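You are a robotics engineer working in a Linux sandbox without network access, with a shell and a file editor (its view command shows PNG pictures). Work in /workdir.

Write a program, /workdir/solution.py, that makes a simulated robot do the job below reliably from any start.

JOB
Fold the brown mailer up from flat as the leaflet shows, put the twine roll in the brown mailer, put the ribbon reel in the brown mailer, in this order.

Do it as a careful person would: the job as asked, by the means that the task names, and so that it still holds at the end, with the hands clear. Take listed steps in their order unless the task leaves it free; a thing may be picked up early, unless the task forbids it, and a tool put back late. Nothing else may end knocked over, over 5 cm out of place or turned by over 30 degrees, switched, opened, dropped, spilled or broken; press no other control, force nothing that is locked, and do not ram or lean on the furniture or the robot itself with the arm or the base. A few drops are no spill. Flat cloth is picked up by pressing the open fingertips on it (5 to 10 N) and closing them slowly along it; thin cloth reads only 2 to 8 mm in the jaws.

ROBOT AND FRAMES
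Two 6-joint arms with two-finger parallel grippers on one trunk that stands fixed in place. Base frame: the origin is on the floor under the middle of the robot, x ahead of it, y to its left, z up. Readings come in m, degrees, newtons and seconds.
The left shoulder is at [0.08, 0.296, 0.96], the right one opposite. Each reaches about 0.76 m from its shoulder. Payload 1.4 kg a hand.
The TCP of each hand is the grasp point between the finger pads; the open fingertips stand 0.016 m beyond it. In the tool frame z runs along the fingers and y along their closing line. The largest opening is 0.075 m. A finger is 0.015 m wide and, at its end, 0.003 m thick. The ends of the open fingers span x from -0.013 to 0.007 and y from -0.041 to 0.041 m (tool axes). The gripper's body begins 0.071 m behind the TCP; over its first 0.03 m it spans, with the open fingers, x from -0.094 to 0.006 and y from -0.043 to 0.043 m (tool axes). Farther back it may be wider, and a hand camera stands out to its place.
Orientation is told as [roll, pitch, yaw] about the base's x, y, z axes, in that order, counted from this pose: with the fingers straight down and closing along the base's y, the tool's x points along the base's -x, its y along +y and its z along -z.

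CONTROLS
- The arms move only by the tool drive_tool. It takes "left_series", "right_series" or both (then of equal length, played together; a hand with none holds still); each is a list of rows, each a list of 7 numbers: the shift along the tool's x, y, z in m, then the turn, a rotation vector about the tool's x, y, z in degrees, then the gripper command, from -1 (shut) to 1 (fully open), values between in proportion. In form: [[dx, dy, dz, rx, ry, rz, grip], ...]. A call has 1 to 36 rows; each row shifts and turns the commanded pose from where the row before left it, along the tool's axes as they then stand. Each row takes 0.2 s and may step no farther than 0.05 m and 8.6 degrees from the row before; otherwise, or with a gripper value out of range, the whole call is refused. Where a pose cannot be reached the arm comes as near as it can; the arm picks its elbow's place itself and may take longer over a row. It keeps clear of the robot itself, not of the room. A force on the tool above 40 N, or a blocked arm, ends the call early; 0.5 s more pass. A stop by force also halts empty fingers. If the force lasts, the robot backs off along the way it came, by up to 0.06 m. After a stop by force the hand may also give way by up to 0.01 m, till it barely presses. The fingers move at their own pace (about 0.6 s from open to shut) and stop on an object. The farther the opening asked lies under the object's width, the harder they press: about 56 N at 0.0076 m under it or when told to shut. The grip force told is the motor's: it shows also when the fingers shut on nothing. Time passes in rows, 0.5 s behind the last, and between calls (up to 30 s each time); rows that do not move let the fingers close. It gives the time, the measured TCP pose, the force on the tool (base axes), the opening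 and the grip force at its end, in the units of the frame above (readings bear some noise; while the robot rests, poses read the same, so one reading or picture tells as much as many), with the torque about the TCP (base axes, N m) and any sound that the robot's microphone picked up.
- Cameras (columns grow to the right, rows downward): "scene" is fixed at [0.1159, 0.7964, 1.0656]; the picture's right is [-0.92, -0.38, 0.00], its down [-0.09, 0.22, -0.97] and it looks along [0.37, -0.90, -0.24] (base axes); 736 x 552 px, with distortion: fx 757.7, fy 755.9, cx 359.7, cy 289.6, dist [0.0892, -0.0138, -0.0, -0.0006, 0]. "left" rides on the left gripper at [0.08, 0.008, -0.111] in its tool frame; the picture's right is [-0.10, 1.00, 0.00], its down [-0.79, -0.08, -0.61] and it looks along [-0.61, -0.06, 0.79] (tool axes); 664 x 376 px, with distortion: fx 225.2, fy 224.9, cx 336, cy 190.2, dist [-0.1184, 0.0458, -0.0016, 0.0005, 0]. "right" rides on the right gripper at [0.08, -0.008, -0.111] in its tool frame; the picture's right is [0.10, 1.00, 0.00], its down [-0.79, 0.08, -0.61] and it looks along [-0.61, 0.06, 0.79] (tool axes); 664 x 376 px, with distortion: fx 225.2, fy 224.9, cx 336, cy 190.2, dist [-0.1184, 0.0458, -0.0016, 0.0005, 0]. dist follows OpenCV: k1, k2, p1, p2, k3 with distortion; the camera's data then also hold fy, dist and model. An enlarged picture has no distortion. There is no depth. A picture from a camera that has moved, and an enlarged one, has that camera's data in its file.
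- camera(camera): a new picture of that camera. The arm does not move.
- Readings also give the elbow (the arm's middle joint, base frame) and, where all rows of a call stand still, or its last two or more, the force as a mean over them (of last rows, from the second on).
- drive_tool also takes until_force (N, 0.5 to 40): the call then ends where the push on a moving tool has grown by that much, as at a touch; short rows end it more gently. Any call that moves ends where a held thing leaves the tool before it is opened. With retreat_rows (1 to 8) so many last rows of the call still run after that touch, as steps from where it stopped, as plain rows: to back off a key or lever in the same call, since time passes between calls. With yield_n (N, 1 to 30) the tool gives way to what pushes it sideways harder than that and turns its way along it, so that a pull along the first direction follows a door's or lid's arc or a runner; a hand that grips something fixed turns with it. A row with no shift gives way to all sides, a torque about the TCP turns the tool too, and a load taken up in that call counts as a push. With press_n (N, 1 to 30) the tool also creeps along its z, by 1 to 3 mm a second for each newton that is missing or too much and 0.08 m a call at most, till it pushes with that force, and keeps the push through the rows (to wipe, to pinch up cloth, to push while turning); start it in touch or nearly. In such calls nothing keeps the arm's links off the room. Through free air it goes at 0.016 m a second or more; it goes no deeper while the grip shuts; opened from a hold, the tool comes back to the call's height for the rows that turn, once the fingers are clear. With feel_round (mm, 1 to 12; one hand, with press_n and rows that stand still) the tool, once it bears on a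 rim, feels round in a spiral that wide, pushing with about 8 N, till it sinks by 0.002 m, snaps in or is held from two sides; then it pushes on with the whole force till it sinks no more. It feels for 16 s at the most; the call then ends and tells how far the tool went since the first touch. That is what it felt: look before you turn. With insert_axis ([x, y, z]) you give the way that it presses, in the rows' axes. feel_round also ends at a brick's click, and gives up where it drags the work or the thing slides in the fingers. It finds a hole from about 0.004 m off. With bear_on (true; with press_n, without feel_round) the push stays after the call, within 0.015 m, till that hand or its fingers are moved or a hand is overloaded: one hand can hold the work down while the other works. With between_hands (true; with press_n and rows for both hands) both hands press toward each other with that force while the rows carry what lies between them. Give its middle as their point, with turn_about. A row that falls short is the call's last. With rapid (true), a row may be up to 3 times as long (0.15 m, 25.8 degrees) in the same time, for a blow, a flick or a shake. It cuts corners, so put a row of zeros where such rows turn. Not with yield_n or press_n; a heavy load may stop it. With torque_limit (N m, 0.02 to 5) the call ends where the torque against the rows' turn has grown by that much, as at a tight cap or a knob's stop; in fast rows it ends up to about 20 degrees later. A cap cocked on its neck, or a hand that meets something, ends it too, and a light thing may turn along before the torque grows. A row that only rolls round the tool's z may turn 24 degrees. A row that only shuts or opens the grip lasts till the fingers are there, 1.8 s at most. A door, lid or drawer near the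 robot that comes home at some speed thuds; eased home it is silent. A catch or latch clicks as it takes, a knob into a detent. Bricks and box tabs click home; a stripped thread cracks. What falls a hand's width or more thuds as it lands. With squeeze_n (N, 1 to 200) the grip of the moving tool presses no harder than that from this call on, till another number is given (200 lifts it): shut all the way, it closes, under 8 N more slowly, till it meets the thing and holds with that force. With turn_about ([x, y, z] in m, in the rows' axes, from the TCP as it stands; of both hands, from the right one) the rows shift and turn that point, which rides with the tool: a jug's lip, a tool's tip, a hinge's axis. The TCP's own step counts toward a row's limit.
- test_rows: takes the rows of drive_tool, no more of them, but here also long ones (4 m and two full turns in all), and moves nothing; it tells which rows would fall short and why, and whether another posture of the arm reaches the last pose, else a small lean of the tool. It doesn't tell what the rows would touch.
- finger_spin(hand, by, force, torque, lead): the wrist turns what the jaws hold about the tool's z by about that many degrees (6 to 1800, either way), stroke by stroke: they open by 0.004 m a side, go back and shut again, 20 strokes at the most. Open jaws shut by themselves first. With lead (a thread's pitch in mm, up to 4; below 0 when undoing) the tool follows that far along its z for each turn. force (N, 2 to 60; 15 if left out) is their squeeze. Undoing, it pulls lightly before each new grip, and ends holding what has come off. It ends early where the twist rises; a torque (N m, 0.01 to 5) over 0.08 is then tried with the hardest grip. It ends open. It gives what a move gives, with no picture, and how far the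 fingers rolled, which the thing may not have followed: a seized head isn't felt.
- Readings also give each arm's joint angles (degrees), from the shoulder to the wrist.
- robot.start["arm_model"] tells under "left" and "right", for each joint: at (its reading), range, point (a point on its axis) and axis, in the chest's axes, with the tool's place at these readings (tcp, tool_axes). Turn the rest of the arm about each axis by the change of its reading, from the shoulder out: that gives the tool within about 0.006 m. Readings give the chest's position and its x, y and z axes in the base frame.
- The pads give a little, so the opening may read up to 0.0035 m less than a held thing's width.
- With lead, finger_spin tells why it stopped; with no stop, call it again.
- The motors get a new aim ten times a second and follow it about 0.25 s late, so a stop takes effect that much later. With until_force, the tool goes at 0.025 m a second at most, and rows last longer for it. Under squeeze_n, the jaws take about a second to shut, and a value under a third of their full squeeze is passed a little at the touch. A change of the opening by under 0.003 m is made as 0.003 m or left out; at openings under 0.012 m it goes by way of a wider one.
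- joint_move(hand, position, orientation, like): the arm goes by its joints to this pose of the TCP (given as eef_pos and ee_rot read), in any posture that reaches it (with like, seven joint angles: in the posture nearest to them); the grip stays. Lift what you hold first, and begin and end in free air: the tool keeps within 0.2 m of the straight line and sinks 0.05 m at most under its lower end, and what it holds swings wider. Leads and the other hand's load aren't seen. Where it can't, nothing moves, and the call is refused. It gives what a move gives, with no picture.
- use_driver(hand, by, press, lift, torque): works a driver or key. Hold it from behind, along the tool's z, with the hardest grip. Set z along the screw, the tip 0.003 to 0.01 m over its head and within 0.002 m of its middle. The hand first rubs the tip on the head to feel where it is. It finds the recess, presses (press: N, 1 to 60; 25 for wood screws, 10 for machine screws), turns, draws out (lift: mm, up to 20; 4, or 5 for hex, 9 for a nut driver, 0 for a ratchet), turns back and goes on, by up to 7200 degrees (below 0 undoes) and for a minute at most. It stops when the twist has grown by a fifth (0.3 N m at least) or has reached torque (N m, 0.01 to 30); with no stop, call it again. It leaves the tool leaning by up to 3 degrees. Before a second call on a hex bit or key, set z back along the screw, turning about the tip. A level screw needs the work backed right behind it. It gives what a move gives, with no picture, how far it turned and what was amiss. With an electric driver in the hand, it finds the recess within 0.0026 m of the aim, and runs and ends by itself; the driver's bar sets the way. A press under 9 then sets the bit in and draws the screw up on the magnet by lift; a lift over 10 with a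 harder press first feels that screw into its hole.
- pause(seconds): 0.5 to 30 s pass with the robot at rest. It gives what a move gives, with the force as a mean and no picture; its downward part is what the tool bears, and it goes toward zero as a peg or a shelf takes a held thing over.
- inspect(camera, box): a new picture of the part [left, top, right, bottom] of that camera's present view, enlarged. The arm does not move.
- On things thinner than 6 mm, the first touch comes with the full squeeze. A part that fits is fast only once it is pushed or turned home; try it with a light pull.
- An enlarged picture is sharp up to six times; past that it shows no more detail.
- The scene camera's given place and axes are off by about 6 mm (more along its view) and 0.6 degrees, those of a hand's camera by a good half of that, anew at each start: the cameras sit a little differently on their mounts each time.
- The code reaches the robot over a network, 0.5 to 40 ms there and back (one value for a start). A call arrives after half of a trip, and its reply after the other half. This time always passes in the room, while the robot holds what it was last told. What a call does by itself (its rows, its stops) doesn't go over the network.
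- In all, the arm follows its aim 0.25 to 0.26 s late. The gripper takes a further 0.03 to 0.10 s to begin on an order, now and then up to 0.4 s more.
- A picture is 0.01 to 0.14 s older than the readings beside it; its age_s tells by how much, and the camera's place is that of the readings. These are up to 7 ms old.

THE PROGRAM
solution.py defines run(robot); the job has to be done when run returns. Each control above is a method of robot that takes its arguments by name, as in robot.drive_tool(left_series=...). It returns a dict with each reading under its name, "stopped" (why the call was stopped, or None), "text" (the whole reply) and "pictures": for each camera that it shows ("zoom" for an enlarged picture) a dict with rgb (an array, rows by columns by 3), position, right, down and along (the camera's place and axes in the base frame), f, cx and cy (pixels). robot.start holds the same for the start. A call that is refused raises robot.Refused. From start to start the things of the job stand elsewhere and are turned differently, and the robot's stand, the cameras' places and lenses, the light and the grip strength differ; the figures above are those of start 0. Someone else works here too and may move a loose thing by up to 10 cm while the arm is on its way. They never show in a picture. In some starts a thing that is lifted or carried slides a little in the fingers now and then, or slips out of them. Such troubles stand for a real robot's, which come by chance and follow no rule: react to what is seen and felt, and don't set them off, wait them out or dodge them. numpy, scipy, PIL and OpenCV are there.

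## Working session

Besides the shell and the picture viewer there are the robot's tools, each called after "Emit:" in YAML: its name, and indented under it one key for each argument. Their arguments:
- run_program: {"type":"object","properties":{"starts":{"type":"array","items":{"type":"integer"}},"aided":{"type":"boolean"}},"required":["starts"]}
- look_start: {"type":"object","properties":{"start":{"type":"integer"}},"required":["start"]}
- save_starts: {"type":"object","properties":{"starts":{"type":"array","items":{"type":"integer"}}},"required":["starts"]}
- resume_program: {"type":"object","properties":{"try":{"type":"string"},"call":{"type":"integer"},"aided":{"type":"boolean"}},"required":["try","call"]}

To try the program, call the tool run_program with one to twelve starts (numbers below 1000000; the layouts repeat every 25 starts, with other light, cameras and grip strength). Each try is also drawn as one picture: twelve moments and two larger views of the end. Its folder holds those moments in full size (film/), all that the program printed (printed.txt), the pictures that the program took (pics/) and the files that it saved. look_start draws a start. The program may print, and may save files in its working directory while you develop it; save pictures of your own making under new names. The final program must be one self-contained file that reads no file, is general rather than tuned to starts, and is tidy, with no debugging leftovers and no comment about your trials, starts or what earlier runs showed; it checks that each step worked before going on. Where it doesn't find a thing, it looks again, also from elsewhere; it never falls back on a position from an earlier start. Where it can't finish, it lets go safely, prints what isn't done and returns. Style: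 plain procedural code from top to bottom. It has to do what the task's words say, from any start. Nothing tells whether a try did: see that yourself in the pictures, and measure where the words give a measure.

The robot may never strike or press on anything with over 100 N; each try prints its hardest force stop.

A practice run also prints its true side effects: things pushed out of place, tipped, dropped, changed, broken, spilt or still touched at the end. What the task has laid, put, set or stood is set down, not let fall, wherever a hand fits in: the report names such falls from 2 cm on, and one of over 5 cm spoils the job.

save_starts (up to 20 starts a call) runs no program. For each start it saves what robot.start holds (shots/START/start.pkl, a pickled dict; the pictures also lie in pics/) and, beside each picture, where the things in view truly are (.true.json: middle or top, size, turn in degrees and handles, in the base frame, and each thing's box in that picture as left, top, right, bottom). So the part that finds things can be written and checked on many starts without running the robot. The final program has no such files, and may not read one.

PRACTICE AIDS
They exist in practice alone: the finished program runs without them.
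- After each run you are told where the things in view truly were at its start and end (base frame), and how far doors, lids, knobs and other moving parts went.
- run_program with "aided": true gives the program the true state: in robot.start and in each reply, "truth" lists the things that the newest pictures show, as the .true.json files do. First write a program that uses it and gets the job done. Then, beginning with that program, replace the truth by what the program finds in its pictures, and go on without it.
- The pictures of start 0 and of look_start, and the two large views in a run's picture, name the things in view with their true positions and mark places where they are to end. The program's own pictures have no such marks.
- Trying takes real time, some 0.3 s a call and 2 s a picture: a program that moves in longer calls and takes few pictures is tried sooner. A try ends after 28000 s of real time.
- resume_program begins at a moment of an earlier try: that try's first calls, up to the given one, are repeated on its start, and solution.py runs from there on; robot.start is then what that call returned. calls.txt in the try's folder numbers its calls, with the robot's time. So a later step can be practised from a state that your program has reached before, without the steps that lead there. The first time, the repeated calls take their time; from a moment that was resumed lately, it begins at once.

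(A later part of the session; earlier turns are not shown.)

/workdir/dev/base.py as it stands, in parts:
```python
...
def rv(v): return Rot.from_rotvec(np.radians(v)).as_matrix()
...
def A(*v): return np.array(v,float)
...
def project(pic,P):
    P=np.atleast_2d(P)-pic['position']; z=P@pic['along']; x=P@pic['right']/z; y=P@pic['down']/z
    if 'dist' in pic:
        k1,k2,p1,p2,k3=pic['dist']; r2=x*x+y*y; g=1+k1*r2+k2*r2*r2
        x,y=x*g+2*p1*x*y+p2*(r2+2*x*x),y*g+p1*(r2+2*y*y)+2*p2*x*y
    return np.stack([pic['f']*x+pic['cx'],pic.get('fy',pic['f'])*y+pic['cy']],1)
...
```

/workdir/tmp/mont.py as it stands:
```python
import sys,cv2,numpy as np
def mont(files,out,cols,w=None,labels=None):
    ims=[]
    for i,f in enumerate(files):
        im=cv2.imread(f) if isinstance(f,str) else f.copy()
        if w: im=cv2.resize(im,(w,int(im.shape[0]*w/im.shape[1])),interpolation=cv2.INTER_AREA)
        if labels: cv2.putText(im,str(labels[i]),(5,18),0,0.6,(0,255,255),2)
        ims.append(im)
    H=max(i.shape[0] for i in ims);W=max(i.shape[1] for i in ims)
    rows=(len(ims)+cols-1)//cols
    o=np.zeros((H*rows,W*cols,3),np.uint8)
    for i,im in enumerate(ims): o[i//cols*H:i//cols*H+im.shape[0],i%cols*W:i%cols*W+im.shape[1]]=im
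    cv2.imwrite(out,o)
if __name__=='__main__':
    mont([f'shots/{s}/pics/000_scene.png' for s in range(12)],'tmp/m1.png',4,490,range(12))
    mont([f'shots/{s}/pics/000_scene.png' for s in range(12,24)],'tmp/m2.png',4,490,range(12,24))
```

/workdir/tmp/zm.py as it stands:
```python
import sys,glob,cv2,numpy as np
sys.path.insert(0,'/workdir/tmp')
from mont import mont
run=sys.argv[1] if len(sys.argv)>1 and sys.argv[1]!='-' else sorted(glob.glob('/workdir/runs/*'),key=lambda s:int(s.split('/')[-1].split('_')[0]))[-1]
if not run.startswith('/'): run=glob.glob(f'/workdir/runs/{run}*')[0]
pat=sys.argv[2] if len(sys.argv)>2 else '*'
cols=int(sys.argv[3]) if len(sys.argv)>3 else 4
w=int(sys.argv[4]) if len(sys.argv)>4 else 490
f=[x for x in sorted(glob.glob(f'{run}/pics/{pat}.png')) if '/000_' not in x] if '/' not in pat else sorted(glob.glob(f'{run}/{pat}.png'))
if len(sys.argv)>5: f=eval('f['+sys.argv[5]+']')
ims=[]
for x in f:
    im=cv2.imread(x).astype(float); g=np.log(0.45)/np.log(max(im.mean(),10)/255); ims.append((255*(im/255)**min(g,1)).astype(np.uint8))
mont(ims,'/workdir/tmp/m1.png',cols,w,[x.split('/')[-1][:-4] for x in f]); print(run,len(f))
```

View /workdir/tmp/m1.png

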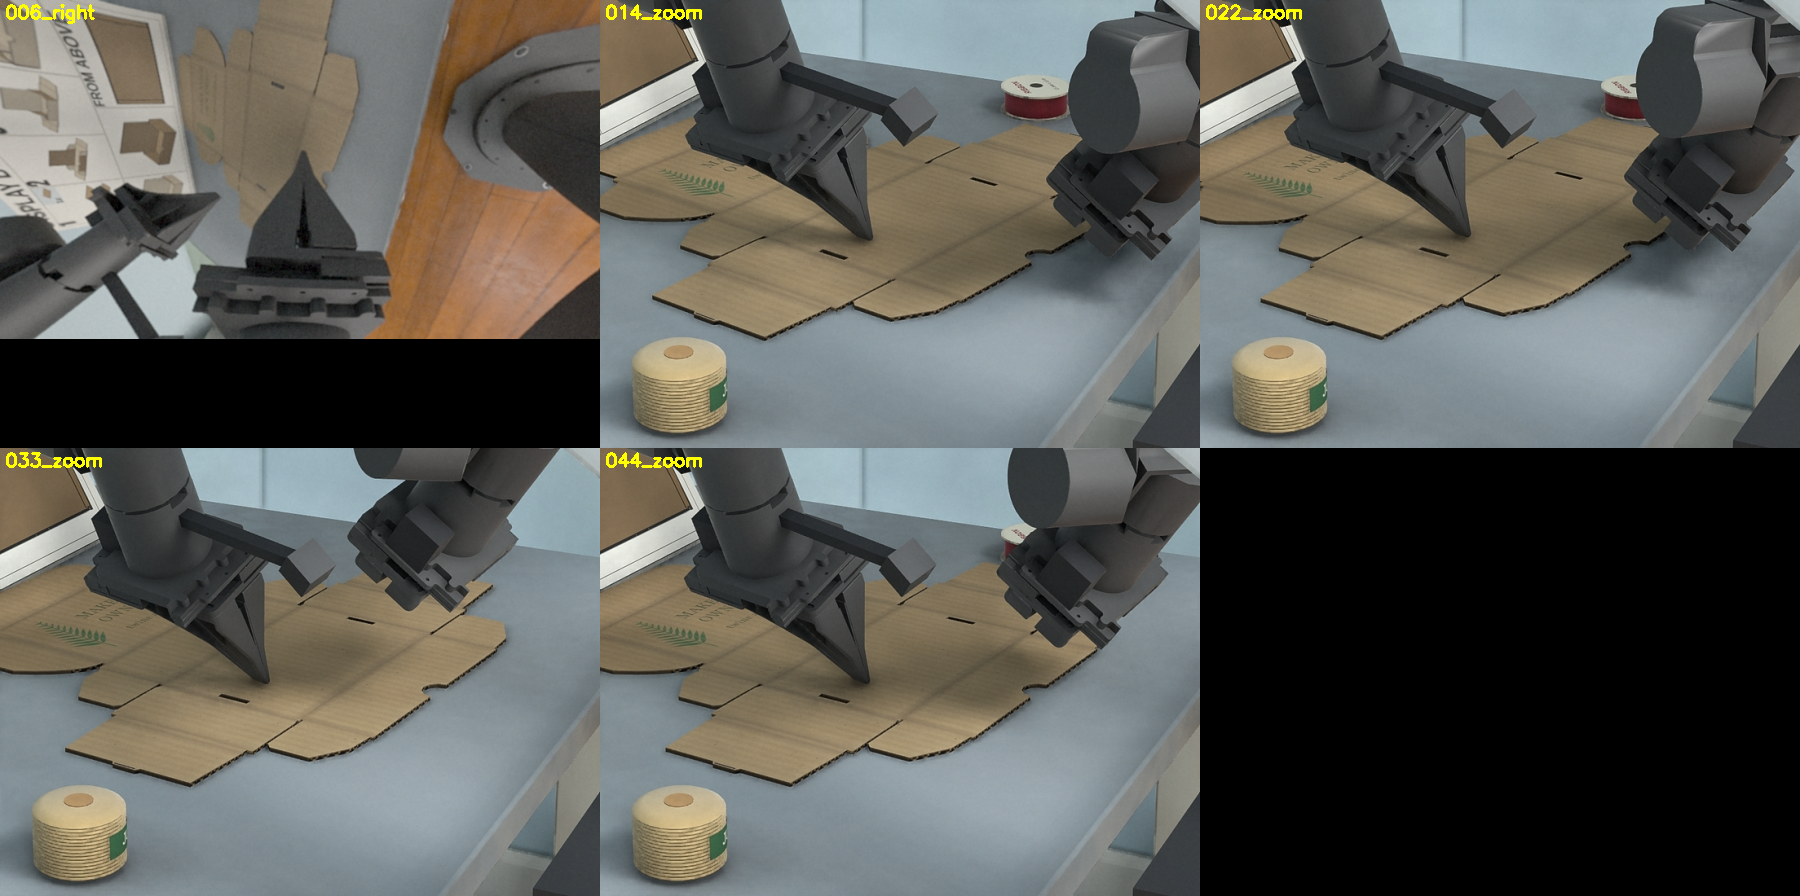

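View /workdir/runs/008_start1/film.png

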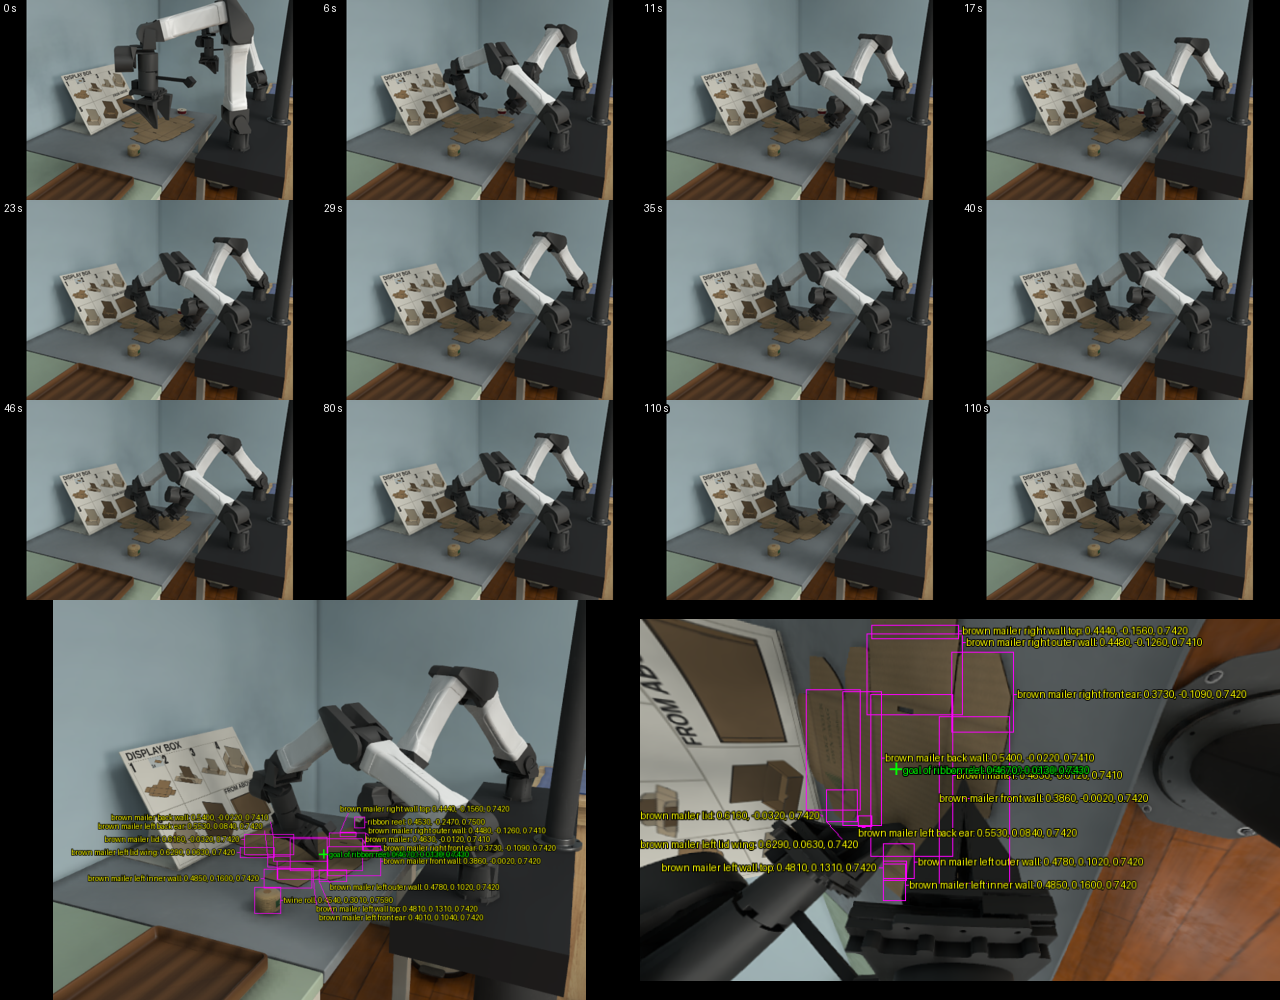

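```bash
cd /workdir; cat > tmp/rect.py <<'E'
exec(open('dev/base.py').read())
import json
def load(f):
    p=json.load(open(f[:-4]+'.json')); p={k:(np.array(v) if isinstance(v,list) else v) for k,v in p.items()}
    p['rgb']=cv2.imread(f)[:,:,::-1].copy(); return p
if __name__=='__main__':
    ps=[load(f'runs/005_start16/pics/00{i}_zoom.png') for i in range(1,6)]
    k=4; U,V=np.meshgrid(np.arange(-220*k,220*k)/k,np.arange(265*k,-120*k,-1)/k)
    def rect(c,yaw):
        P=np.stack([U.ravel(),V.ravel(),0*U.ravel()+3],1)/1000@rv([0,0,yaw]).T+c
        out=None
        for p in ps:
            q=project(p,P).astype(np.float32).reshape(*U.shape,2)
            im=cv2.remap(p['rgb'],q[...,0],q[...,1],cv2.INTER_CUBIC); ok=(q[...,0]>2)&(q[...,0]<p['rgb'].shape[1]-3)&(q[...,1]>2)&(q[...,1]<p['rgb'].shape[0]-3)
            if out is None: out=im
            else: out[ok]=im[ok]
        return out
    out=rect(A(.416,.137,.74),29)
    cv2.imwrite('tmp/rect.png',out[:,:,::-1])
E
python3 tmp/rect.py
```

```text
(no output)
```

View /workdir/tmp/rect.png

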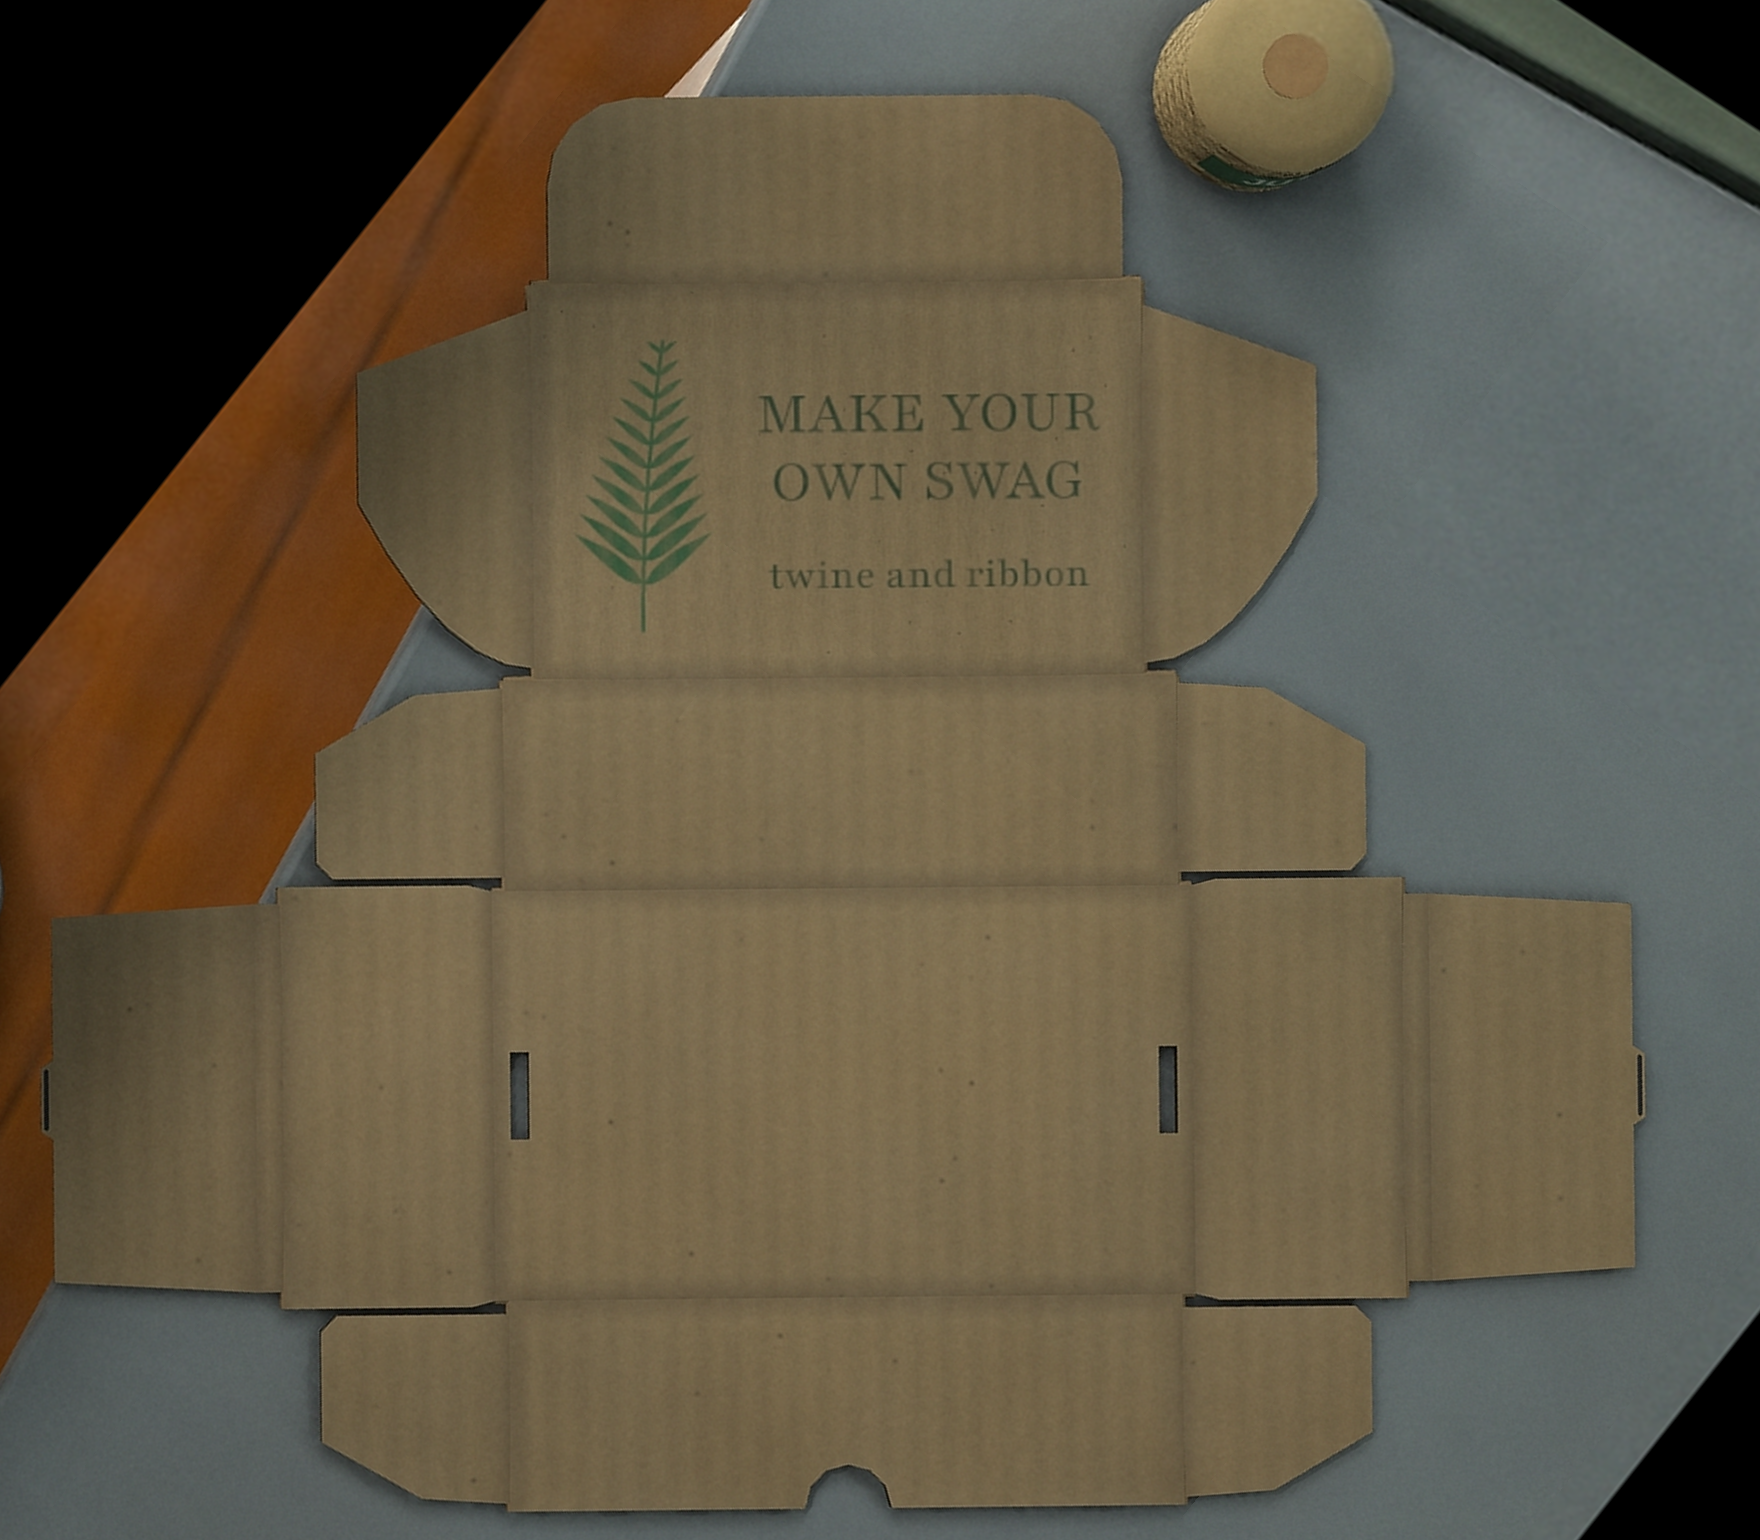

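```bash
cd /workdir
cat > tmp/col.py <<'E'
exec(open('dev/base.py').read())
import json
for s in range(0,40,2):
    st=pickle.load(open(f'shots/{s}/start.pkl','rb')); T={}
    for c in ['scene','left','right']:
        for t in json.load(open(f'shots/{s}/pics/000_{c}.true.json'))['things']: T[t['name']]=t
    ims=[]
    for c in ('left','right','scene'):
        im=cv2.GaussianBlur(st['pictures'][c]['rgb'].astype(np.float32),(0,0),1)+4
        L=np.log(im); a=L[...,0]-L[...,1]; b=L[...,1]-L[...,2]
        H=np.histogram2d(b.ravel(),a.ravel(),bins=160,range=[[-.4,1.2],[-.4,1.2]])[0][::-1]
        H=np.clip(np.log1p(H)*30,0,255).astype(np.uint8); H[:,40]=80;H[120]=80
        ims.append(H)
    if s==0: rows_=[]
    rows_.append(np.hstack(ims))
cv2.imwrite('tmp/m1.png',np.vstack([np.hstack(rows_[i:i+4]) for i in range(0,20,4)]))
E
python3 tmp/col.py; python3 -c "
import sys;sys.path.insert(0,'tmp')
from mont import *
mont([f'shots/{s}/pics/000_{c}.png' for s in range(2,40,4) for c in ('left','right')],'tmp/m2.png',4,480,[s for s in range(2,40,4) for c in (0,1)])"
```

```text
(no output)
```

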